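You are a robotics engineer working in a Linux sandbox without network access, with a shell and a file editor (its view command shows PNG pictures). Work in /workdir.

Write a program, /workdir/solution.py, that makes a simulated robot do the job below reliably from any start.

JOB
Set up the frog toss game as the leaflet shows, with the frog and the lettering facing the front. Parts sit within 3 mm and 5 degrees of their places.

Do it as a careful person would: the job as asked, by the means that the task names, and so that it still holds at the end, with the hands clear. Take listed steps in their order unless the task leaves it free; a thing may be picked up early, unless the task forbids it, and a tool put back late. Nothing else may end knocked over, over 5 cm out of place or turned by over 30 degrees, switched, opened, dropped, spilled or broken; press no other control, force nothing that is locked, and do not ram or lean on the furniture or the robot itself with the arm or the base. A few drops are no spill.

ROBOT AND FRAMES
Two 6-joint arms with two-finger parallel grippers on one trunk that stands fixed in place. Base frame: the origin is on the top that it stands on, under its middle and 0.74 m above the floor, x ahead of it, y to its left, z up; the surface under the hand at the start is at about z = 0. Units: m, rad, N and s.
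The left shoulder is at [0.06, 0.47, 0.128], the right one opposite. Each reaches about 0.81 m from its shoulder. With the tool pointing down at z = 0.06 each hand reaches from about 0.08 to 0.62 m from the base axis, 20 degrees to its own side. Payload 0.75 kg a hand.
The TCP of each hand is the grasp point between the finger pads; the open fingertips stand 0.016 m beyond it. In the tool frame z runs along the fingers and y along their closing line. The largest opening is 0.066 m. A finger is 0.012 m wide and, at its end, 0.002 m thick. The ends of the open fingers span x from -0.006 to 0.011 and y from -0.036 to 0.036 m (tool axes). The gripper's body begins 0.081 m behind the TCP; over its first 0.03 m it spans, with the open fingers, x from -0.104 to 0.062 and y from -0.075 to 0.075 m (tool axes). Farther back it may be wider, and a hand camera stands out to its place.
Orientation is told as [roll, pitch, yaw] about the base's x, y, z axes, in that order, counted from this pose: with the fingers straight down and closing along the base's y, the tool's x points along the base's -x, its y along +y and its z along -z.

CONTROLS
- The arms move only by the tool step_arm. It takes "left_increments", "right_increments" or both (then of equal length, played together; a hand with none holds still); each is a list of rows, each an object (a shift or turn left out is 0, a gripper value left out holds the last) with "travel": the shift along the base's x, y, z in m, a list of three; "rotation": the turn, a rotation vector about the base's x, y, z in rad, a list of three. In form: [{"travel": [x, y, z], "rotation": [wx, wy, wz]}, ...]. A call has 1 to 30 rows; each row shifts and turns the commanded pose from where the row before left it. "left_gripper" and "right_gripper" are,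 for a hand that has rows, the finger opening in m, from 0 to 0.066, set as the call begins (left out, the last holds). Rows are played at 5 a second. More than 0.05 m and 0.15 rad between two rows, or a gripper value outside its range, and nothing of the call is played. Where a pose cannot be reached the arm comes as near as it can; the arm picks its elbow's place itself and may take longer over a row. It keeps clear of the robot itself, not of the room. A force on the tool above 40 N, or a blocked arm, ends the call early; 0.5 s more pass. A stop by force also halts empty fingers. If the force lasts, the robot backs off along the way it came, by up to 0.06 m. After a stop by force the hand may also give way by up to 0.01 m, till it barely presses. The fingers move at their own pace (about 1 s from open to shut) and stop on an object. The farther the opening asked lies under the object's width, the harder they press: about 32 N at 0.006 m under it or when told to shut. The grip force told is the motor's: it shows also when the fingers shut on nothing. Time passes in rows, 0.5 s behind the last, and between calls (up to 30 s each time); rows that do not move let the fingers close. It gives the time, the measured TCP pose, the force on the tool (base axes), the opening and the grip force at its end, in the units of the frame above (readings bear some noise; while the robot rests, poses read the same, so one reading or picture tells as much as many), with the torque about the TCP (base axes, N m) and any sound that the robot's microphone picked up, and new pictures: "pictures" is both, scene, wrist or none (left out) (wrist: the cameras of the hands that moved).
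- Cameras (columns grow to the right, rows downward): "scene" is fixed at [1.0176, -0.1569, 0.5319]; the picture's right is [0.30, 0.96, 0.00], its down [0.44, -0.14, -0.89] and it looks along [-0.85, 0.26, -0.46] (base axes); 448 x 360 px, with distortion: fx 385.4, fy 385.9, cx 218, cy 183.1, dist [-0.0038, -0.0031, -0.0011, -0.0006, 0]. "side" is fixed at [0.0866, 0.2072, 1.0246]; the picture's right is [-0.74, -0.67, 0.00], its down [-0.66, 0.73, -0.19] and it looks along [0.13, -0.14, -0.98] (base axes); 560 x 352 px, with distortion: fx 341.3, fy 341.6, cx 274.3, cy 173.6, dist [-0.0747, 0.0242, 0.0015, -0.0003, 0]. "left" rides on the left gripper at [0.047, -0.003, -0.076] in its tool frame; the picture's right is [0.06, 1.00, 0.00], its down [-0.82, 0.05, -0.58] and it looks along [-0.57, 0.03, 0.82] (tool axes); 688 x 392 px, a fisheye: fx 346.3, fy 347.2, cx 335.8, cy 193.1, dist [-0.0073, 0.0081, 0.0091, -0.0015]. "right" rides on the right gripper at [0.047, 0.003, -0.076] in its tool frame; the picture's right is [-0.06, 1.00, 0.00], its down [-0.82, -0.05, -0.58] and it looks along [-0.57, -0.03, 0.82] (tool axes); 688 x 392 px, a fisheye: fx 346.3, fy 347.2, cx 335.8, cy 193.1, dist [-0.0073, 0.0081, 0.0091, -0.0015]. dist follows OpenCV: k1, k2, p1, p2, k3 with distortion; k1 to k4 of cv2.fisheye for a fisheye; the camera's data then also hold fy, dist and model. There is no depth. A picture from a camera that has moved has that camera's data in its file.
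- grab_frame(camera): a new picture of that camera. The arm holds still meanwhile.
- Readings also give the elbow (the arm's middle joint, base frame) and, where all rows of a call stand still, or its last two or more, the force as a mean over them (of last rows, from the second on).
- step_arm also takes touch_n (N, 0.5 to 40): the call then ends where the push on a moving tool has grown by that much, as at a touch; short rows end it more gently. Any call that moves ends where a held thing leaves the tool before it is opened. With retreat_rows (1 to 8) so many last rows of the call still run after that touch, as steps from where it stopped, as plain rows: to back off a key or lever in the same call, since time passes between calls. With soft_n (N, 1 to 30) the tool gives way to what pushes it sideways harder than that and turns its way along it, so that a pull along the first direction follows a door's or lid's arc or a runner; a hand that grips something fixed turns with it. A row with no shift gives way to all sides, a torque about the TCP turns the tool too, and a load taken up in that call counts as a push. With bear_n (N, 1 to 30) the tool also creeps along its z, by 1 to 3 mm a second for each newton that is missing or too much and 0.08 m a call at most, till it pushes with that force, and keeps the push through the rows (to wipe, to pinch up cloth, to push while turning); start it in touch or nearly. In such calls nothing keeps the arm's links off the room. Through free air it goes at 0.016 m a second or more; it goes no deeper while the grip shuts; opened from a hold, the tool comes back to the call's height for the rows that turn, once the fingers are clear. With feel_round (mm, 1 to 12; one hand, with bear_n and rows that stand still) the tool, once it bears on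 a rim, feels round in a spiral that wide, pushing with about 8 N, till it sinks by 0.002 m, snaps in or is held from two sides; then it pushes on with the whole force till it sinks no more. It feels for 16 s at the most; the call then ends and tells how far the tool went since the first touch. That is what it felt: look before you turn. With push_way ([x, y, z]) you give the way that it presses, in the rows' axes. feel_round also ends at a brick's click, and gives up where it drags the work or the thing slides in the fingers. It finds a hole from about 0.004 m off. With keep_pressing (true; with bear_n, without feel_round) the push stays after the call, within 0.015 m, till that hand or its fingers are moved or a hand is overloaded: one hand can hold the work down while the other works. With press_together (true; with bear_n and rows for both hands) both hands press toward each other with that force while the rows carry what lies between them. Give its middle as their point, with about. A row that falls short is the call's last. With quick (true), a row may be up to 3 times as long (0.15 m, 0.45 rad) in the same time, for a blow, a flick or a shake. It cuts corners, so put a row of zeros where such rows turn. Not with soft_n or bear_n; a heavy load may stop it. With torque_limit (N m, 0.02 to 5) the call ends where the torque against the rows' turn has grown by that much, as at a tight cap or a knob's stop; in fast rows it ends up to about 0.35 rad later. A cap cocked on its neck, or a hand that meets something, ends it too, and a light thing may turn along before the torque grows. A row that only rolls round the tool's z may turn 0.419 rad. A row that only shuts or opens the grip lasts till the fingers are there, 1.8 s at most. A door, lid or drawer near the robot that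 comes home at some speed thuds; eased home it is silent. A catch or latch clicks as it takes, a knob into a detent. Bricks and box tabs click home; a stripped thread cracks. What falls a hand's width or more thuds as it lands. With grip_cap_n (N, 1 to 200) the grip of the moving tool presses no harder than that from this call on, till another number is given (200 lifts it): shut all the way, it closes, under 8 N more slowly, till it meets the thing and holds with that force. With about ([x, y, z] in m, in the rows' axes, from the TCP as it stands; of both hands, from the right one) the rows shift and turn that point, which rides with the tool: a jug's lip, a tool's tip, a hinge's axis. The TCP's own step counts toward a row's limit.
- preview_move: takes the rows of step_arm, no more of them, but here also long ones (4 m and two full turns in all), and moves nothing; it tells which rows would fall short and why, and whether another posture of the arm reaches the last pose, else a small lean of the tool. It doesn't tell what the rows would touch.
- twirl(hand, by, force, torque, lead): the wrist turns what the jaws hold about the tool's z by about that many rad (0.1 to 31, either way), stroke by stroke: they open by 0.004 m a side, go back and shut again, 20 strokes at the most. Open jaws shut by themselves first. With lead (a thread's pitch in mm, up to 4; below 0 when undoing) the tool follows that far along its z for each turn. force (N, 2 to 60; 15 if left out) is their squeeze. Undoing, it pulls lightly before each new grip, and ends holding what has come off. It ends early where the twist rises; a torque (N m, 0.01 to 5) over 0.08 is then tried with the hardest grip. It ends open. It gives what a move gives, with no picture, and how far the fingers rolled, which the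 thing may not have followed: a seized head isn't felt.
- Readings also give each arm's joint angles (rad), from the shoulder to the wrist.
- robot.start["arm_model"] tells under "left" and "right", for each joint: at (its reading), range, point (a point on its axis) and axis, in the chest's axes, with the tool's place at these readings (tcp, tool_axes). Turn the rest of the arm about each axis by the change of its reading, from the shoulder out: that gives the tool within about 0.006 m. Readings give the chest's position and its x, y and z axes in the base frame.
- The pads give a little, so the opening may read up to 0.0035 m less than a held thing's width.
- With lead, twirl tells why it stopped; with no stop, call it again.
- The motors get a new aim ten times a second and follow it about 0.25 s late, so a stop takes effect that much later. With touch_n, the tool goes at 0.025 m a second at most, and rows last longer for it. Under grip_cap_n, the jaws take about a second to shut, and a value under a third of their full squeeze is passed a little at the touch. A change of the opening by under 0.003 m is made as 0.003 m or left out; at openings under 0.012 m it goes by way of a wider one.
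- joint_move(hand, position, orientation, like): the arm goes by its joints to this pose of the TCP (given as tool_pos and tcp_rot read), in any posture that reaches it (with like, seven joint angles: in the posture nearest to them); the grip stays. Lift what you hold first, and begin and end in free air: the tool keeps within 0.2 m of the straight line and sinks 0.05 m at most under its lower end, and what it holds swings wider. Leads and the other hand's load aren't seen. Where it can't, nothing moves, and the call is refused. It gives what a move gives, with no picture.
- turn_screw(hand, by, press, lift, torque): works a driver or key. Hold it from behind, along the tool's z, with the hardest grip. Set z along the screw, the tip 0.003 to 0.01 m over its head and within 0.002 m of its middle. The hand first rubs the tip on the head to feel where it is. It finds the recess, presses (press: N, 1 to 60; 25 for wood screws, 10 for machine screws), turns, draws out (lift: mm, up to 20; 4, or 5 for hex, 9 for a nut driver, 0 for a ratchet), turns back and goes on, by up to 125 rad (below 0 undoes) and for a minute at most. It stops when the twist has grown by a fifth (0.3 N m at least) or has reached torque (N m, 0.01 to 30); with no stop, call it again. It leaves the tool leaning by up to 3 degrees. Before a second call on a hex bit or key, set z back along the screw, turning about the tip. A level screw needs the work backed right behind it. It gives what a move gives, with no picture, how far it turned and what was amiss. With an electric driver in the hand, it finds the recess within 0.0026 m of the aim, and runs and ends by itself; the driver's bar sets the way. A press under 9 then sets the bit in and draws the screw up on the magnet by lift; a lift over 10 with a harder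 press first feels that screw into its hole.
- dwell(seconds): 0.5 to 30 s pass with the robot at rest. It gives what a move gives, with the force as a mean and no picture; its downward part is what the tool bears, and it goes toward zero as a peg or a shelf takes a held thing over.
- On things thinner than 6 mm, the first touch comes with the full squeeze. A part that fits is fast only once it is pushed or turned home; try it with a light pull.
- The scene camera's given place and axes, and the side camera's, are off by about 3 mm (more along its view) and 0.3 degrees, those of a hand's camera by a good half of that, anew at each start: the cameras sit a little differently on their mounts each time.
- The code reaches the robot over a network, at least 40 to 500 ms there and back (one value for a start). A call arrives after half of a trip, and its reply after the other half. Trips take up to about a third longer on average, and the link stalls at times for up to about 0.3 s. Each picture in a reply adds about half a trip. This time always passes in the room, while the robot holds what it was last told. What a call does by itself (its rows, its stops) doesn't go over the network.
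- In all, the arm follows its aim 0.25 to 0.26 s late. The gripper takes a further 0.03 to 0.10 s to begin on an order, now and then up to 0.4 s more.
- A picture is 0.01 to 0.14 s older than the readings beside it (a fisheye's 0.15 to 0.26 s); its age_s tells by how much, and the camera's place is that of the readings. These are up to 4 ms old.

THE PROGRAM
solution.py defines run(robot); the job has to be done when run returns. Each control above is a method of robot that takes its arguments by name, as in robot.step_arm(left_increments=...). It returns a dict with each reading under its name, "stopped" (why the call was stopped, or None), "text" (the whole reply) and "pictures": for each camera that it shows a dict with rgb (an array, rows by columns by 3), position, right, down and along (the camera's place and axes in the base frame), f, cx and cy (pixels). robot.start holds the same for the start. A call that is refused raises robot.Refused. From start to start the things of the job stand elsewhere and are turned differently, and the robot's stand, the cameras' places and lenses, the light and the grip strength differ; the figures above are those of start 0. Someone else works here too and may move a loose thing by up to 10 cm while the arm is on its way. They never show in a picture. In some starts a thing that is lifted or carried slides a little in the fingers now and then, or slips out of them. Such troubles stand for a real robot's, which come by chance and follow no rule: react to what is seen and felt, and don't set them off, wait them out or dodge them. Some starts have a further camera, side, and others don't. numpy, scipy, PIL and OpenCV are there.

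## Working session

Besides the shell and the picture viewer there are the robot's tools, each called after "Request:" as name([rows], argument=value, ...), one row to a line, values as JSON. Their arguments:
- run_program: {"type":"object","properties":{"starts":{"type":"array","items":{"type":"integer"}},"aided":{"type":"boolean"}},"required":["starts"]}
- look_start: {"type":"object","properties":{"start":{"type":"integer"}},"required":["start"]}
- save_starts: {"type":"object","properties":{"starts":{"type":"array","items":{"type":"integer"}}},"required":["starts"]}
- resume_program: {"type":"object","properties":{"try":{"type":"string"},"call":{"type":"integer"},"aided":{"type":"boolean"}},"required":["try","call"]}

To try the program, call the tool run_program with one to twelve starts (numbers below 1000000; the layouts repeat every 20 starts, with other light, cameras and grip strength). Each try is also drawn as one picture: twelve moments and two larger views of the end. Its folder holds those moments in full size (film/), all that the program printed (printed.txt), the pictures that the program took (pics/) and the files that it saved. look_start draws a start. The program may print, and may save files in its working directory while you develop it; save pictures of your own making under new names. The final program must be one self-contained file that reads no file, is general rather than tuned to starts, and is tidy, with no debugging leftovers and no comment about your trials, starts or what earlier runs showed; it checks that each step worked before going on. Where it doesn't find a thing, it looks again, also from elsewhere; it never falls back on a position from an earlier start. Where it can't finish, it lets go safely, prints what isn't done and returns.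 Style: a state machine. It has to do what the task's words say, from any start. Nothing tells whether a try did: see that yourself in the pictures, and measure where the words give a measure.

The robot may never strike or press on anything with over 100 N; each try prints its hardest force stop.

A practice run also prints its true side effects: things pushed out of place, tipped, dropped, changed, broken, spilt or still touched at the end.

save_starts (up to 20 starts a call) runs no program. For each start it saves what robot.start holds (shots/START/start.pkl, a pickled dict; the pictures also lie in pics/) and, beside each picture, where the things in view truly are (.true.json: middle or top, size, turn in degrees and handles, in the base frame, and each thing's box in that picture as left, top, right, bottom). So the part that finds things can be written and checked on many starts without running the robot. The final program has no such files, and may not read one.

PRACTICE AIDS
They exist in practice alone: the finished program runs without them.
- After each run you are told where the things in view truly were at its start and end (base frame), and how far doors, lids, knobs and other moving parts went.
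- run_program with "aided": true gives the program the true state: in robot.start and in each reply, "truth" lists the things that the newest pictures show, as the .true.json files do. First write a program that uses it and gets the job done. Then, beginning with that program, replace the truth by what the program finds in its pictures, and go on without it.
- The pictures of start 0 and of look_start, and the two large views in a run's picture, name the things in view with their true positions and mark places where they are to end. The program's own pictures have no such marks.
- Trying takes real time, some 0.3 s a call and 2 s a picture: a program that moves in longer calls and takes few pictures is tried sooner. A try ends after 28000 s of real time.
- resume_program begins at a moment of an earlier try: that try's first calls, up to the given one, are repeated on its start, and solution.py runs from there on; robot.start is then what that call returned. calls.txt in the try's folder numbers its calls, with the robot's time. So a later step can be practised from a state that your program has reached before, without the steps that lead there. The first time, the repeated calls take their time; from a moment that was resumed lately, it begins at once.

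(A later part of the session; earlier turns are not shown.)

```bash
cd /workdir && cat src/plan.py src/parts.py src/x_dev.py src/x_drop.py
```

```text
# ---------------------------------------------------------------- choosing grasps

BACK_OFF = 0.035
LIFT = 0.045


class Choice:
    """A way to take a part: with which arm and grasp, how wide to open, and what it costs."""

    def __init__(self, arm, grasp, width, opening, cost=0.0):
        self.arm, self.grasp, self.width, self.opening, self.cost = arm, grasp, width, opening, cost


class Planner:
    """Chooses how to take a part so that it can be put in its place, if need be by way of the other hand."""

    def __init__(self, room):
        self.room, self.table = room, room.things["game table"]
        spots_in_air = np.stack(grid((0.24, 0.33), (-0.1, 0, 0.1), (0.17, 0.23, 0.3)), 1)
        turns = np.vstack([Rz(np.arange(24) * np.pi / 12), Rotation.random(400, random_state=0).as_matrix()])
        self.meetings = pose(spots_in_air[:, None], turns[None]).reshape(-1, 4, 4)

    @staticmethod
    def strain(part, T, G):
        """A cost for the part's weight twisting it round the line between the fingertips."""
        lever = np.cross(part.weight_at - apply(G, BITE), G[..., :3, 1])
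        return 20 * np.abs(np.sum(T[..., 2, :3] * lever, -1))

    def access(self, arm, part, T, G, widths, lift, alone=True):
        """For grasps of a part at a pose: the cost of getting in and out (inf if there is no way), and the best openings."""
        tools = T @ G
        stops = np.stack([tools @ pose(-back * UP) for back in (0, 0.007, 0.018, BACK_OFF)] + [moved(tools, lift)])
        Q = arm.solve(stops)
        slack = arm.slack(Q).min(0)
        able = np.flatnonzero((slack > 0.03) & (np.abs(Q - Q[0]).max((0, 2)) < 0.7))
        obstacles = self.room.obstacles(arm, [part], alone)
        able = able[self.room.link_gap(arm, Q[0, able], obstacles) > 0.02] if len(able) else able
        gap, openings = np.zeros(len(G)), widths.copy()
        for width in np.unique(widths[able]):
            some = able[widths[able] == width]
            some = some[gaps(apply(tools[some], hand_points(width)), obstacles, reach=0.01) > 0.0005]
            some = some[gaps(apply(tools[some], palm_points()), obstacles, reach=0.01) > 0.006] if len(some) else some
            for opening in np.minimum(width + np.array([0.008, 0.013, 0.02]), WIDE) if len(some) else ():
                points = hand_points(opening)
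                round_it = gaps(apply(stops[:4, some].reshape(-1, 4, 4), points), obstacles, reach=0.012).reshape(4, -1).min(0)
                itself = gaps(apply(stops[:4, some].reshape(-1, 4, 4), points), [(part.body, T)], False, 0.012).reshape(4, -1).min(0)
                here = 1 / (1 / np.maximum(round_it, 1e-6) + 0.7 / np.maximum(itself, 1e-6))
                openings[some] = np.where(here > gap[some], opening, openings[some])
                gap[some] = np.maximum(here, gap[some])
        cost = 0.003 / np.maximum(gap, 1e-6) + 4 * np.maximum(0.25 - slack, 0) + self.strain(part, T, G)
        return np.where(gap > 0.0006, cost, np.inf), openings

    def placing(self, arm, part, G, widths):
        """For each grasp: the cost of putting the part in its place, the twin of the place to use, and the opening."""
        lift = (part.depth + 0.02) * UP + self.table.T[:3, :3] @ part.lead_in
        options = []
        for twin in part.twins:
            T = moved(self.table.T @ part.place @ twin, 0.002 * UP)
            cost, openings = self.access(arm, part, T, G, widths, lift)
            off_centre = norm((apply(T @ G, BITE) - T[:3, 3])[:, :2])
            options.append((cost + 1.5 * (1 + (T @ G)[:, 2, 2]) + 10 * off_centre, openings))
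        costs, openings = (np.array(column) for column in zip(*options))
        best, each = costs.argmin(0), np.arange(len(G))
        return costs[best, each], best, openings[best, each]

    def choices(self, arm, part, costs, openings, count):
        order = np.argsort(costs)[:count]
        return [Choice(arm, part.grasps[k], part.widths[k], openings[k], costs[k]) for k in order if np.isfinite(costs[k])]

    def takers(self, arm, part, for_place=True):
        """Grasps with which an arm might receive a part, the best first."""
        costs = part.costs + (self.placing(arm, part, part.grasps, part.widths)[0] if for_place else 0)
        return self.choices(arm, part, costs, np.minimum(part.widths + 0.016, WIDE), 60 if for_place else 400)

    def picks(self, part, arms):
        """Ways to take a part from where it is, the best first."""
        held = any(arm.load is part for arm in self.room.arms)
        direct, first_steps = [], []
        for arm in arms:
            costs, openings = self.access(arm, part, part.T, part.grasps, part.widths, (not held) * LIFT * UP, not held)
            costs += part.costs
            first_steps += self.choices(arm, part, costs, openings, 30)
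            able = np.isfinite(costs)
            if able.any():
                costs[able] += self.placing(arm, part, part.grasps[able], part.widths[able])[0]
                direct += self.choices(arm, part, costs, openings, 6)
        first_steps.sort(key=lambda choice: choice.cost)
        by_two, takers = [], {}
        for choice in first_steps if not (held and direct) else ():
            if len(by_two) == 3 or any(other.cost < choice.cost + 4.5 for other in direct):
                break
            other = self.room.other(choice.arm)
            takers.setdefault(other, None)
            takers[other] = takers[other] or self.takers(other, part)
            meeting = self.meeting(part, choice, takers[other])
            if meeting:
                by_two.append(Choice(choice.arm, choice.grasp, choice.width, choice.opening, choice.cost + meeting[1] + 2))
        return sorted(direct + by_two, key=lambda choice: choice.cost) or first_steps[:6]

    def comfort(self, part, choice):
        """The cost of holding a part so at each of the meeting poses, and the postures."""
        tools = self.meetings @ pose(-part.weight_at) @ choice.grasp
        Q, Q_back = choice.arm.solve(tools), choice.arm.solve(tools @ pose(-BACK_OFF * UP))
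        slack = np.minimum(choice.arm.slack(Q), choice.arm.slack(Q_back))
        cost = 3 * np.maximum(0.4 - slack, 0) + self.strain(part, self.meetings, choice.grasp) + 2 * tools[:, 2, 3] - 0.4
        return np.where((slack > 0.08) & (np.abs(Q - Q_back).max(1) < 0.7), cost, np.inf), Q

    def meeting(self, part, giver, takers):
        """The giver's best posture for a hand-over to one of the takers, and the cost from there on; or None."""
        room, found = self.room, []
        given, Q = self.comfort(part, giver)
        holding = [(hand_body(round(1000 * opening)), giver.grasp @ pose(-back * UP))
                   for opening, back in ((giver.width, 0), (giver.width + 0.012, 0), (giver.width + 0.012, 0.02))]
        for taker in takers:
            if len(found) == 3:
                break
            stops = taker.grasp @ pose(-np.outer((0, 0.015, BACK_OFF), UP))
            apart = gaps(apply(stops, hand_points(taker.opening)), holding, False, 0.015).min()
            if apart < 0.004:
                continue
            taken, P = self.comfort(part, taker)
            best = np.argsort(given + taken)[:40]
            best = best[np.isfinite((given + taken)[best])]
            if len(best):
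                for choice, postures in ((giver, Q), (taker, P)):
                    best = best[room.gap(choice.arm, postures[best], WIDE, [part], alone=True, loaded=False) > 0.03] if len(best) else best
            for k in best:
                T = self.meetings[k] @ pose(-part.weight_at)
                ends = (giver.arm, Q[k]), (taker.arm, P[k])
                if (gaps(apply(T, part.points)[None], room.solids([part]).values())[0] > 0.03
                        and all(room.link_gap(a, q[None], [(part.body, T), *b.solids(p, WIDE).values()])[0] > 0.03 for (a, q), (b, p) in (ends, ends[::-1]))):
                    found.append((Q[k], taker.cost + given[k] + taken[k] + 0.008 / apart))
                    break
        return min(found, key=lambda option: option[1], default=None)

    def showing(self, part, choice):
        """A posture that holds a part out in free air, where the other hand can look at it; or None."""
        costs, Q = self.comfort(part, choice)
        order = np.argsort(costs + 0.5 * norm((Q - choice.arm.goal) * choice.arm.LEVER))[:100]
        free = np.isfinite(costs[order]) & (self.room.gap(choice.arm, Q[order], alone=True) > 0.04)
        return Q[order[free][0]] if free.any() else None

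    def resting_place(self, arm):
        """A tool pose that sets the held part on a free stretch of the desk, as flat as can be; or None."""
        part = arm.load
        turns = np.vstack([Rz(np.arange(12) * np.pi / 6) @ part.T[:3, :3], self.meetings[:424, :3, :3]])
        x, y = grid(np.arange(0.18, 0.61, 0.06), np.arange(-0.42, 0.5, 0.06))
        T = pose(np.stack([x, y, 0 * x], 1)[:, None], turns[None]) @ pose(-part.weight_at)
        T[..., 2, 3] = 0.001 - (turns @ part.body.corners.T)[:, 2].min(1)
        T = T.reshape(-1, 4, 4)
        tools = T @ arm.grasp
        Q = arm.solve(np.stack([tools, tools @ pose(-BACK_OFF * UP), moved(tools, LIFT * UP)]))
        able = np.flatnonzero((arm.slack(Q).min(0) > 0.1) & (np.abs(Q - Q[0]).max((0, 2)) < 0.7) & (tools[:, 2, 2] < -0.5))
        if len(able) == 0:
            return None
        # A place is the better the lower the part lies, the more room it has, and the better both arms reach it.
        middles = apply(T[able], part.weight_at)
        gap = gaps(apply(T[able], part.points[::4]), self.room.obstacles(arm, alone=True), desk=False)
        order = np.argsort(middles[:, 2] - gap + 0.1 * np.abs(middles[:, 1]))
        for k in able[order[gap[order] > 0.015][:300]]:
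            if self.room.gap(arm, Q[0, k], min(arm.width + 0.012, WIDE), alone=True, loaded=False)[0] > 0.004:
                return tools[k]
        return None


# ---------------------------------------------------------------- the parts, their places, and where to pinch them

BITE = np.array([0.005, 0, 0.014])


def pinch(centre, axis, width, cost=0.0, toward=None, within=90):
    """Grasps (tool pose, width, cost) that bite at a point and close along an axis, from all sides or from near one."""
    y = unit(axis)
    first = unit(toward) if toward is not None else np.eye(3)[np.argmin(np.abs(y) + [0.2, 0.1, 0])]
    grasps = []
    for turn in np.radians(np.arange(-180, 180, 15) if toward is None else np.arange(-within, within + 1, 15)):
        z = rot(y * turn) @ first
        for closing in (y, -y):
            R = np.stack([np.cross(closing, z), closing, z], 1)
            grasps.append((pose(np.array(centre) / 1000 - R @ BITE, R), width / 1000, cost))
    return grasps


X, Y, Z = np.eye(3)


def frog_grasps():
    grasps = [g for y in (-10, 2, 14) for g in pinch((0, y, 3.6), X, 44.4, abs(y) / 40)]
    grasps += [g for x in (-14, 0, 14) for g in pinch((x, 1.9, 3.6), Y, 46.6, 0.2 + abs(x) / 40)]
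    return grasps + pinch((0, 0, -9), X, 14, 0.3) + pinch((0, 0, -9), Y, 14, 0.3)


def stand_grasps():
    grasps = []
    for s in (-1, 1):
        for z in (16, 27):
            grasps += pinch((28 * s, 0, z), Y, 18) + pinch((28 * s, 0, z), X, 5.8, 0.3)
        grasps += pinch((28 * s, 0, -6), Y, 12, 0.6) + pinch((0, 22 * s, 1.9), Z, 3.8, 1, -s * Y, 60)
    return grasps + pinch((0, 0, 1.9), Y, 51.8, 1.5)


def wheel_grasps():
    grasps = []
    for quarter in np.arange(4) * np.pi / 2:
        R, blade = Rx(quarter), Rx(quarter + np.pi / 4)
        grasps += pinch(R @ (0, 0, 7), R @ Y, 27.5, 0, -R @ Z, 60) + pinch(blade @ (0, 0, 12), blade @ Y, 1.8, 0.8, -blade @ Z, 45)
        grasps += [g for s in (-1, 1) for g in pinch((29 * s, 0, 0), R @ Y, 4.6, 1.5, -s * X, 90) if quarter < 3]
    return grasps


def hoop_grasps():
    grasps = [g for a in np.radians([30, 60, 90, 120, 150])
              for g in pinch((22.5 * np.cos(a), 0, 15.9 + 22.5 * np.sin(a)), Y, 14, 0.5 * abs(np.cos(a)))]
    for s in (-1, 1):
        grasps += pinch((24 * s, 0, 9), X, 8, 1) + pinch((24 * s, 0, 8), Y, 14, 0.8) + pinch((16.4 * s, 0, 32.3), (s, 0, 1), 7.6, 1.2)
    return grasps + pinch((0, 0, 9), X, 56, 0.8)


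def wall_grasps(height, middle, tab, length):
    """height gives the top edge along x; middle is where the weight hangs."""
    grasps = [g for x in middle + np.array([-50, -25, 0, 25, 50]) for g in pinch((x, 0, height(x) - 24), Y, 9, 0, -Z, 60)]
    grasps += pinch((middle, 0, 22), Y, 9, 0.5, Z, 45)
    # A wall that lies flat can only be taken by a tab, or across its edges where it is low enough.
    for s in (-1, 1):
        grasps += pinch((s * tab, 0, -8), X, length, 2, Z, 90)
        if height(-28) < 58:
            grasps += pinch((-28, 0, height(-28) / 2), (-0.145, 0, 1), height(-28) + 0.8, 1, s * Y, 30)
    return grasps


class Part(Thing):
    """A piece of the game: the places on the table (in its frame) where it may go, and how it gets there.

    depth is how far it is lowered once it has met its slots; lead_in is how far it is held aside on the way down.
    """

    def __init__(self, name, body, grasps, places, stance, depth, twins=(), lead_in=(0, 0, 0)):
        super().__init__(name, body, twins)
        self.places, self.depth, self.lead_in = places, depth, np.array(lead_in)
        self.feet = np.array([(x, 0, -depth * (body is not WHEEL)) for x in (-stance, stance)])
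        self.place, self.seated, self.untouched = None, False, True
        self.weight_at = body.skin(0.004).mean(0)
        G, widths, costs = (np.array(column) for column in zip(*grasps))
        clear = [gaps(apply(g, hand_points(w + 0.002))[None], [(body, np.eye(4))], desk=False)[0] > 0 for g, w in zip(G, widths)]
        self.grasps, self.widths, self.costs = G[clear], widths[clear], costs[clear]

    def sits_in(self, place):
        """Whether the part is in a place, well within what the job allows. The wheel may have spun."""
        twin = min(self.twins, key=lambda twin: angle(self.T, place @ twin))
        miss = apply(self.T, self.feet) - apply(place @ twin, self.feet)
        miss[:, 2] = np.maximum(miss[:, 2], 0)
        return norm(miss).max() < 0.0024 and (self.body is WHEEL or angle(self.T, place @ twin) < 0.06)


def parts_in_order():
    """The leaflet's steps."""
    half = [Rz(np.pi)]
    spins = [Rz(b) @ Rx(a * np.pi / 2) for a in range(4) for b in (0, np.pi)][1:]
    hoop_places = [flat(x, -0.048, 0) for x in (-0.078, 0.078)]
    side_places = [flat(x, 0, np.pi / 2) for x in (-0.126, 0.126)]
    side_grasps = wall_grasps(lambda x: 63.3 + 0.295 * x, 12, 60, 25)
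    return [Part("frog", FROG, frog_grasps(), [flat(0, 0.045, 0)], 0.007, 0.0182),
            Part("mill stand", STAND, stand_grasps(), [flat(0, -0.048, 0)], 0.028, 0.0142, half),
            Part("mill wheel", WHEEL, wheel_grasps(), [flat(0, -0.048, 0, 0.0357)], 0.028, 0.015, spins),
            *[Part(f"{nth} hoop", HOOP, hoop_grasps(), hoop_places, 0.024, 0.014, half) for nth in ("first", "second")],
            Part("back wall", BACK, wall_grasps(lambda x: 129 - x * x / 460, 0, 70, 30), [flat(0, 0.104, 0)], 0.07, 0.0178),
            *[Part(f"{nth} side wall", SIDE, side_grasps, side_places, 0.06, 0.0178, lead_in=(0, -0.012, 0)) for nth in ("first", "second")]]


import pickle, time, traceback, copy
np.set_printoptions(precision=1, suppress=True, linewidth=220, floatmode="fixed")
LOG, TEXT = [], []


class Spy:
    def __init__(self, robot):
        self.robot, self.start, self.Refused = robot, robot.start, robot.Refused
        self.truth, self.calls, self.time = {}, 0, 0
        self.note(robot.start)

    def note(self, r):
        for n in {t["name"] for t in r.get("truth") or []}:
            self.truth[n] = [t for t in r["truth"] if t["name"] == n]
        self.time = r.get("time") or self.time
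        if r.get("stopped") or "sound" in r.get("text", "").lower() and self.calls:
            note(None, "REPLY", r.get("stopped"), [l for l in r["text"].split("\n") if "sound" in l.lower()])

    def __getattr__(self, name):
        def call(**k):
            self.calls += 1
            r = getattr(self.robot, name)(**k)
            self.note(r)
            return r
        return call


def note(self, *a):
    def f(x):
        if isinstance(x, (float, np.floating)):
            return "%.3g" % x
        if isinstance(x, list):
            return " ".join(map(f, x))
        if isinstance(x, np.ndarray) and x.dtype.kind == "f":
            return "[" + " ".join("%.1f" % v for v in x.ravel()) + "]"
        return str(x)
    TEXT.append("%4.0f c%d p%d " % (SPY.time, SPY.calls, len(LOG)) + " ".join(map(f, a)))
    if a[0] == "TROUBLE" and not isinstance(a[1], (Trouble, SPY.Refused)):
        TEXT.append(traceback.format_exc())


Rig.note = note
_view = Rig.view


def view(self, arm, rgb):
    v = _view(self, arm, rgb)
    v.index = len(LOG)
    LOG.append(dict(jpg=cv2.imencode(".png", rgb)[1], side=arm.side, camera=v.camera, reading=arm.reading, q=[a.q for a in self.arms], openings=[a.opening for a in self.arms],
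                    things={n: t.T for n, t in self.room.things.items()}, load=[a.load and a.load.name for a in self.arms], truth=copy.deepcopy(SPY.truth), time=SPY.time,
                    tag=([l for l in TEXT if "STATE" in l] or [""])[-1].split("STATE")[-1]))
    return v


Rig.view = view


def run(robot):
    global SPY
    LOG.clear(); TEXT.clear()
    SPY = Spy.__new__(Spy); SPY.__init__(robot)
    job = Job(SPY)
    try:
        job.run()
    except Exception:
        print(traceback.format_exc()[-700:])
        TEXT.append(traceback.format_exc())
    print("time %.0f cpu %.0f calls %d pictures %d" % (SPY.time, time.process_time(), SPY.calls, len(LOG)))
    rig = job.rig
    open("notes.txt", "w").write("\n".join(TEXT) + "\n")
    pickle.dump(dict(log=LOG, start=dict(robot.start), base=[a.base for a in rig.arms], offset=[a.offset for a in rig.arms], mount=[a.mount for a in rig.arms]), open("log.pkl", "wb"))


# practice only: let go of parts on the way, to exercise the recovery
_drive, _choose = Rig.drive, Job.choose
DROP = dict(random=None, armed=None, done=set(), job=None)
CHANCE = 0.3


def choose(self):
    state = _choose(self)
    if DROP["job"] is not self:
        DROP.update(job=self, done=set(), random=np.random.default_rng(int(abs(self.rig.robot.start["left_tool_pos"][0] * 1e4 + self.rig.robot.start["pictures"]["left"]["rgb"].sum()))))
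    DROP["armed"] = None
    if self.part and self.part.name not in DROP["done"]:
        DROP["done"].add(self.part.name)
        if DROP["random"].random() < CHANCE:
            DROP["armed"] = int(DROP["random"].integers(6, 32))
    return state


def drive(self, paths, grips=None, look=False):
    (arm, path), = paths.items()
    if DROP["armed"] is not None and arm.load and len(path):
        if len(path) <= DROP["armed"]:
            DROP["armed"] -= len(path)
        else:
            k, DROP["armed"] = DROP["armed"], None
            _drive(self, {arm: list(path[:k])})
            self.note("DROP", arm.load.name, 1000 * arm.load.centre)
            for opening in (min(WIDE, arm.width + 0.012), 0):
                reply = self.robot.step_arm(**{arm.side + "_increments": [{}], arm.side + "_gripper": opening})
            self.read(reply)
            self.check({"stopped": f"stopped in row 1 ({arm.side} hand): the held thing left the tool", "text": ""}, [])
    return _drive(self, paths, grips, look)


Job.choose, Rig.drive = choose, drive
```

```bash
cd /workdir && cat src/kin.py src/cam.py src/body.py
```

```text
"""Sets up the frog toss game with two arms and their hand cameras.

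The hands look over the desk, and the arms are calibrated on the game table. Then each part goes
through the same states: find, pick, hand over if need be, carry, insert, release, check.
All poses are 4 x 4 matrices in the base frame, in metres, unless said otherwise.
"""
from functools import lru_cache
from itertools import combinations

import cv2
import numpy as np
from scipy.optimize import least_squares
from scipy.spatial import ConvexHull
from scipy.spatial.transform import Rotation


# ---------------------------------------------------------------- poses, one or many at a time

UP = np.array([0.0, 0.0, 1.0])
TOOL_DOWN = np.diag([-1.0, 1.0, -1.0])


def norm(v):
    return np.linalg.norm(v, axis=-1)


def unit(v):
    v = np.asarray(v, float)
    return v / np.maximum(norm(v), 1e-12)[..., None]


def rot(w):
    """Rotation matrix of a rotation vector."""
    return Rotation.from_rotvec(np.array(w, float)).as_matrix()


def rotvec(R):
    return Rotation.from_matrix(R[..., :3, :3]).as_rotvec()


def angle(A, B):
    """Angle between the orientations of two poses."""
    return np.arccos(np.clip((np.sum(A[..., :3, :3] * B[..., :3, :3], axis=(-1, -2)) - 1) / 2, -1, 1))


def about(axis, a):
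    i, j = (axis + 1) % 3, (axis + 2) % 3
    R = np.zeros(np.shape(a) + (3, 3))
    R[..., axis, axis] = 1
    R[..., i, i] = R[..., j, j] = np.cos(a)
    R[..., j, i] = np.sin(a)
    R[..., i, j] = -np.sin(a)
    return R


def Rx(a):
    return about(0, a)


def Ry(a):
    return about(1, a)


def Rz(a):
    return about(2, a)


def pose(p=(0, 0, 0), R=np.eye(3)):
    T = np.zeros(np.broadcast_shapes(np.shape(p)[:-1], R.shape[:-2]) + (4, 4))
    T[..., :3, :3], T[..., :3, 3], T[..., 3, 3] = R[..., :3, :3], p, 1
    return T


def inv(T):
    R = np.swapaxes(T[..., :3, :3], -1, -2)
    return pose(-(R @ T[..., :3, 3:])[..., 0], R)


def apply(T, P):
    """Points P carried by T; many poses give one set of points each."""
    P = np.asarray(P, float)
    shift = T[..., :3, 3] if P.ndim == 1 else T[..., None, :3, 3]
    return P @ np.swapaxes(T[..., :3, :3], -1, -2) + shift


def moved(T, shift=(0, 0, 0), turn=(0, 0, 0)):
    """T shifted, and turned about its own origin, both in the outer axes."""
    return pose(T[..., :3, 3] + shift, rot(turn) @ T[..., :3, :3])


def twist(A, B):
    """The shift and turn that take pose B to pose A."""
    return np.concatenate([A[..., :3, 3] - B[..., :3, 3], rotvec(A @ inv(B))], -1)


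def between(A, B, t):
    """The pose at share t of the straight way from A to B."""
    d = np.multiply.outer(t, twist(B, A))
    return moved(A, d[..., :3], d[..., 3:])


def yaw_of(T):
    return float(np.arctan2(T[1, 0], T[0, 0]))


def flat(x, y, yaw, z=0.0):
    return pose((x, y, z), Rz(yaw))


def grid(*axes):
    """Every combination of the values, as one flat array per axis."""
    return [a.ravel() for a in np.meshgrid(*axes, indexing="ij")]


def planar(xs, ys, yaws, z=0.0):
    """Upright poses at every combination of the values."""
    x, y, yaw = grid(xs, ys, yaws)
    return pose(np.stack([x, y, np.full(len(x), z)], 1), Rz(yaw))


# ---------------------------------------------------------------- arm kinematics

UPPER = np.array([0.05955, 0.0, 0.3])
FOREARM = 0.3
HAND = 0.1998


def forward(base, q):
    """Tool pose, and a point on and the direction of each joint's axis; base is the shoulder's pose."""
    shoulder = base[:3, 3]
    R0 = base[:3, :3] @ Rz(q[..., 0])
    R1 = R0 @ Ry(q[..., 1])
    R2 = R1 @ Ry(q[..., 2])
    R3 = R2 @ Rz(q[..., 3])
    R5 = R3 @ Ry(q[..., 4]) @ Rz(q[..., 5])
    elbow = shoulder + R1 @ UPPER
    wrist = elbow + R2[..., 2] * FOREARM
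    shoulder = np.broadcast_to(shoulder, elbow.shape)
    points = np.stack([shoulder, shoulder, elbow, wrist, wrist, wrist], -2)
    axes = np.stack([R0[..., 2], R0[..., 1], R0[..., 1], R2[..., 2], R3[..., 1], R5[..., 2]], -2)
    return pose(wrist + R5[..., 2] * HAND, R5), points, axes


def inverse(base, T):
    """Joint angles for a tool pose, with the elbow up; the arm is stretched where it can't reach."""
    T = inv(base) @ T
    w = T[..., :3, 3] - HAND * T[..., :3, 2]
    upper, lean = norm(UPPER), np.arctan2(UPPER[0], UPPER[2])
    bend = np.arccos(np.clip((norm(w) ** 2 - upper ** 2 - FOREARM ** 2) / (2 * upper * FOREARM), -1, 1))
    q0 = np.arctan2(w[..., 1], w[..., 0])
    q1 = (np.arctan2(norm(w[..., :2]), w[..., 2]) - lean
          - np.arctan2(FOREARM * np.sin(bend), upper + FOREARM * np.cos(bend)))
    q2 = bend + lean
    M = np.swapaxes(Rz(q0) @ Ry(q1 + q2), -1, -2) @ T[..., :3, :3]
    return np.stack([q0, q1, q2, np.arctan2(M[..., 1, 2], M[..., 0, 2]),
                     np.arccos(np.clip(M[..., 2, 2], -1, 1)), np.arctan2(M[..., 2, 1], -M[..., 2, 0])], -1)


def gravity(q):
    """Roughly the torque that the arm's own weight puts on each joint."""
    T, points, axes = forward(np.eye(4), q)
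    masses = [(0.8, points[2] / 2), (0.6, (points[2] + points[3]) / 2), (0.8, points[3] + 0.08 * T[:3, 2])]
    torque = np.zeros(6)
    for k, (mass, centre) in enumerate(masses):
        borne_by = np.arange(6) <= (1, 2, 5)[k]
        torque += borne_by * np.sum(axes * np.cross(centre - points, -9.81 * mass * UP), 1)
    return torque


# ---------------------------------------------------------------- pictures

class Lens:
    """The fisheye model of a hand camera."""

    def __init__(self, picture):
        self.f = np.array([picture["f"], picture.get("fy", picture["f"])], float)
        self.c = np.array([picture["cx"], picture["cy"]], float)
        self.k = np.array(picture["dist"], float)[:4]
        self.height, self.width = picture["rgb"].shape[:2]

    def _bent(self, t):
        k, s = self.k, t * t
        return t * (1 + s * (k[0] + s * (k[1] + s * (k[2] + s * k[3]))))

    def pixels(self, P):
        """Pixels of points given in the camera's axes."""
        r = np.hypot(P[..., 0], P[..., 1]) + 1e-12
        t = np.arctan2(r, P[..., 2])
        bent = self._bent(np.minimum(t, 1.5)) + np.maximum(t - 1.5, 0)
        return P[..., :2] * (bent / r)[..., None] * self.f + self.c

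    def rays(self, uv):
        """Unit rays, in the camera's axes, of pixels."""
        m = (np.asarray(uv, float) - self.c) / self.f
        d = norm(m) + 1e-12
        t = d.copy()
        for _ in range(5):
            t += d - self._bent(t)
        return np.concatenate([m * (np.sin(t) / d)[..., None], np.cos(t)[..., None]], axis=-1)


def camera_pose(picture):
    axes = np.array([picture["right"], picture["down"], picture["along"]], float).T
    u, _, vt = np.linalg.svd(axes)
    return pose(picture["position"], u @ vt)


def sample(image, uv):
    """Bilinear samples of an image at an array of pixels."""
    shape = uv.shape[:-1]
    m = uv.reshape(-1, 2).astype(np.float32)
    n = len(m)
    if n == 0:
        return np.zeros(shape + image.shape[2:], np.float32)
    m = np.concatenate([m, np.zeros((-n % 512, 2), np.float32)]).reshape(-1, 512, 2)
    out = cv2.remap(image, m, None, cv2.INTER_LINEAR, borderMode=cv2.BORDER_REPLICATE)
    return out.reshape((-1,) + image.shape[2:])[:n].reshape(shape + image.shape[2:])


# ---------------------------------------------------------------- rigid shapes

PLAIN, GREEN, RED, BLUE, YELLOW, WHITE, STEEL, MINT, DARK, PRINT = range(10)


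class Body:
    """A rigid shape: convex hulls (paint, corners) and ellipsoids (paint, centre, 3 x 3 half axes).

    marks are outlines drawn on a face that looks along +z: points, and normals that leave the paint.
    """

    def __init__(self, hulls, blobs=(), marks=None, step=0.002):
        self.hulls = [(paint, np.array(corners, float)) for paint, corners in hulls]
        self.blobs = [(paint, np.array(c, float), np.array(A, float)) for paint, c, A in blobs]
        self.marks, self.step = marks, step
        self.paints = np.array([s[0] for s in self.hulls + self.blobs])
        self.faces = [self._faces(corners) for _, corners in self.hulls]
        most = max(len(f) for f in self.faces)
        self.planes = np.array([np.resize(f, (most, 4)) for f in self.faces], np.float32)
        self.corners = np.vstack([c for _, c in self.hulls] + [c + ball(60) @ A.T for _, c, A in self.blobs])
        self.low, self.high = self.corners.min(0), self.corners.max(0)
        self.middle = (self.low + self.high) / 2
        self.radius = norm(self.corners - self.middle).max()
        self._edges, self._skins = None, {}

    @staticmethod
    def _faces(corners):
        faces = []
        for plane in ConvexHull(corners).equations:
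            if all(np.abs(plane - other).max() > 1e-6 for other in faces):
                faces.append(plane)
        return np.array(faces)

    def edges(self):
        """Points along the hulls' edges: place, tangent, the two face normals and the paint."""
        if self._edges is None:
            rows = []
            for (paint, corners), faces in zip(self.hulls, self.faces):
                on = np.abs(corners @ faces[:, :3].T + faces[:, 3]) < 1e-6
                for i, j in combinations(range(len(faces)), 2):
                    ends = corners[on[:, i] & on[:, j]]
                    if len(ends) < 2:
                        continue
                    tangent = unit(np.cross(faces[i, :3], faces[j, :3]))
                    a, b = ends[np.argmin(ends @ tangent)], ends[np.argmax(ends @ tangent)]
                    n = max(1, int(norm(b - a) / self.step))
                    rows += [np.r_[a + (b - a) * (k + 0.5) / n, tangent, faces[i, :3], faces[j, :3], paint]
                             for k in range(n)]
            e = np.array(rows)
            free = [self.distance(e[:, :3] + 3e-4 * unit(a - b * np.sum(a * b, 1)[:, None]) - 1e-4 * b) > 0
                    for a, b in ((e[:, 6:9], e[:, 9:12]), (e[:, 9:12], e[:, 6:9]))]
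            self._edges = e[free[0] & free[1]]
        return self._edges

    def outline(self, eye):
        """What would show as an edge from eye: points, outward normals, paints, and which are creases."""
        e = self.edges()
        sight = e[:, :3] - eye
        one, two = np.sum(e[:, 6:9] * sight, 1) < 0, np.sum(e[:, 9:12] * sight, 1) < 0
        keep = (one != two) | (one & (np.sum(e[:, 6:9] * e[:, 9:12], 1) < 0.6))
        e, sight = e[keep], sight[keep]
        out = unit(np.cross(e[:, 3:6], sight))
        out *= np.where(np.sum(out * (e[:, 6:9] + e[:, 9:12]), 1) < 0, -1, 1)[:, None]
        # Red lacquer turns pale at a glancing angle, most where it faces up, so the outline there has no sure colour.
        face = np.where(one[keep, None], e[:, 6:9], e[:, 9:12])
        slant = -np.sum(face * unit(sight), 1)
        glancing = (e[:, 12] == RED) & (slant > 0.01) & (slant < np.where(face[:, 2] > 0.5, 0.4, 0.15))
        found = [(e[:, :3], out, np.where(glancing, PLAIN, e[:, 12]), (one & two)[keep])]
        for paint, centre, A in self.blobs:
            back = np.linalg.inv(A)
            v = back @ (eye - centre)
            n = int(2 * np.pi * np.linalg.norm(A) / np.sqrt(3) / self.step)
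            a = np.arange(n)[:, None] * 2 * np.pi / n
            u, w = across(v)
            s = v / (v @ v) + np.sqrt(max(0, 1 - 1 / (v @ v))) * (np.cos(a) * u + np.sin(a) * w)
            found.append((centre + s @ A.T, unit(s @ back), np.full(n, paint), np.zeros(n, bool)))
        P, out, paint, crease = (np.concatenate(x) for x in zip(*found))
        return P, out, paint.astype(int), crease

    def first_hit(self, eye, rays):
        """How far each unit ray goes before it meets the body, and the paint there."""
        far, paint = np.full(len(rays), np.inf), np.full(len(rays), -1)
        to = self.middle - eye
        near = np.flatnonzero(rays @ to > np.sqrt(to @ to - self.radius ** 2)) \
            if to @ to > self.radius ** 2 else np.arange(len(rays))
        if len(near) == 0:
            return far, paint
        r = rays[near]
        normals = self.planes[..., :3].transpose(1, 0, 2)
        slope = normals @ r.T.astype(np.float32)
        slope[slope == 0] = 1e-12
        t = -(normals @ eye + self.planes[..., 3].T).astype(np.float32)[..., None] / slope
        enter, leave = np.where(slope < 0, t, -np.inf).max(0), np.where(slope > 0, t, np.inf).min(0)
        hits = [np.where((enter < leave) & (enter > 0), enter, np.inf)]
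        for _, centre, A in self.blobs:
            back = np.linalg.inv(A)
            o, d = back @ (eye - centre), r @ back.T
            a, b = np.sum(d * d, 1), d @ o
            root = b * b - a * (o @ o - 1)
            hits.append(np.where((root > 0) & (b < 0), (-b - np.sqrt(np.abs(root))) / a, np.inf)[None])
        hits = np.vstack(hits)
        far[near] = hits.min(0)
        paint[near] = np.where(np.isfinite(far[near]), self.paints[hits.argmin(0)], -1)
        return far, paint

    def distance(self, P):
        """Signed distance of points from the body; never more than the true one."""
        normals = self.planes[..., :3].transpose(1, 0, 2)
        d = (normals @ P.T.astype(np.float32) + self.planes[..., 3].T[..., None]).max(0).min(0)
        for _, centre, A in self.blobs:
            back = np.linalg.inv(A)
            s = (P - centre) @ back.T
            k = norm(s)
            d = np.minimum(d, k * (k - 1) / (norm(s @ back) + 1e-9))
        return d

    def skin(self, step, paint=None):
        """Points about a step apart that cover the surface."""
        if (step, paint) not in self._skins:
            points = [c + ball(int(5 * np.sum(A * A) / step ** 2) + 6) @ A.T
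                      for p, c, A in self.blobs if paint in (None, p)]
            for (p, corners), faces in zip(self.hulls, self.faces):
                if paint not in (None, p):
                    continue
                points.insert(0, corners)
                for face in faces:
                    rim = corners[np.abs(corners @ face[:3] + face[3]) < 1e-6]
                    u, w = across(face[:3])
                    rim = rim[np.argsort(np.arctan2((rim - rim.mean(0)) @ w, (rim - rim.mean(0)) @ u))]
                    points += [np.linspace(a, b, int(norm(b - a) / step) + 2)
                               for a, b in zip(rim, np.roll(rim, 1, 0))]
                    grid = np.array([rim.mean(0)]) + np.reshape([
                        a * u + b * w for a in np.arange(*np.sort((rim - rim.mean(0)) @ u)[[0, -1]], step)
                        for b in np.arange(*np.sort((rim - rim.mean(0)) @ w)[[0, -1]], step)], (-1, 3))
                    points.append(grid[(grid @ faces[:, :3].T + faces[:, 3]).max(1) < 1e-6])
            P = np.vstack(points)
            P = P[self.distance(P) > -0.001]
            self._skins[step, paint] = P[np.unique(np.round(P / (0.6 * step)), axis=0, return_index=True)[1]]
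        return self._skins[step, paint]


def ball(n):
    """n directions spread evenly."""
    z = 1 - (2 * np.arange(n) + 1) / n
    a = np.arange(n) * np.pi * (3 - np.sqrt(5))
    return np.stack([np.sqrt(1 - z * z) * np.cos(a), np.sqrt(1 - z * z) * np.sin(a), z], 1)


def across(v):
    """Two unit vectors square to v and to each other."""
    u = unit(np.cross(v, np.eye(3)[np.argmin(np.abs(v))]))
    return u, np.cross(unit(v), u)


# Shapes are written in millimetres.

def box(x, y, z):
    return np.array([(a, b, c) for a in x for b in y for c in z]) / 1000


def plate(outline, y):
    """An outline in x and z, drawn out along y."""
    return np.array([(a, b, c) for a, c in outline for b in y]) / 1000


def peg(x, y, length, width, depth, taper, lead):
    """A peg that hangs from z = 0 and narrows by taper a side over its last lead."""
    a, b = np.array([-length, length]) / 2, np.array([-width, width]) / 2
    return np.vstack([box(x + a, y + b, (0, lead - depth)),
                      box(x + a - np.sign(a) * taper, y + b - np.sign(b) * taper, (-depth,))])


def rod(a, b, radius, sides=8):
    u, w = across(np.subtract(b, a))
    ring = [radius * (np.cos(t) * u + np.sin(t) * w) for t in np.arange(sides) * 2 * np.pi / sides]
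    return np.vstack([np.add(a, ring), np.add(b, ring)]) / 1000


def egg(paint, centre, radii, lean=0.0):
    return paint, np.array(centre) / 1000, Rx(lean) @ np.diag(radii) / 1000
```

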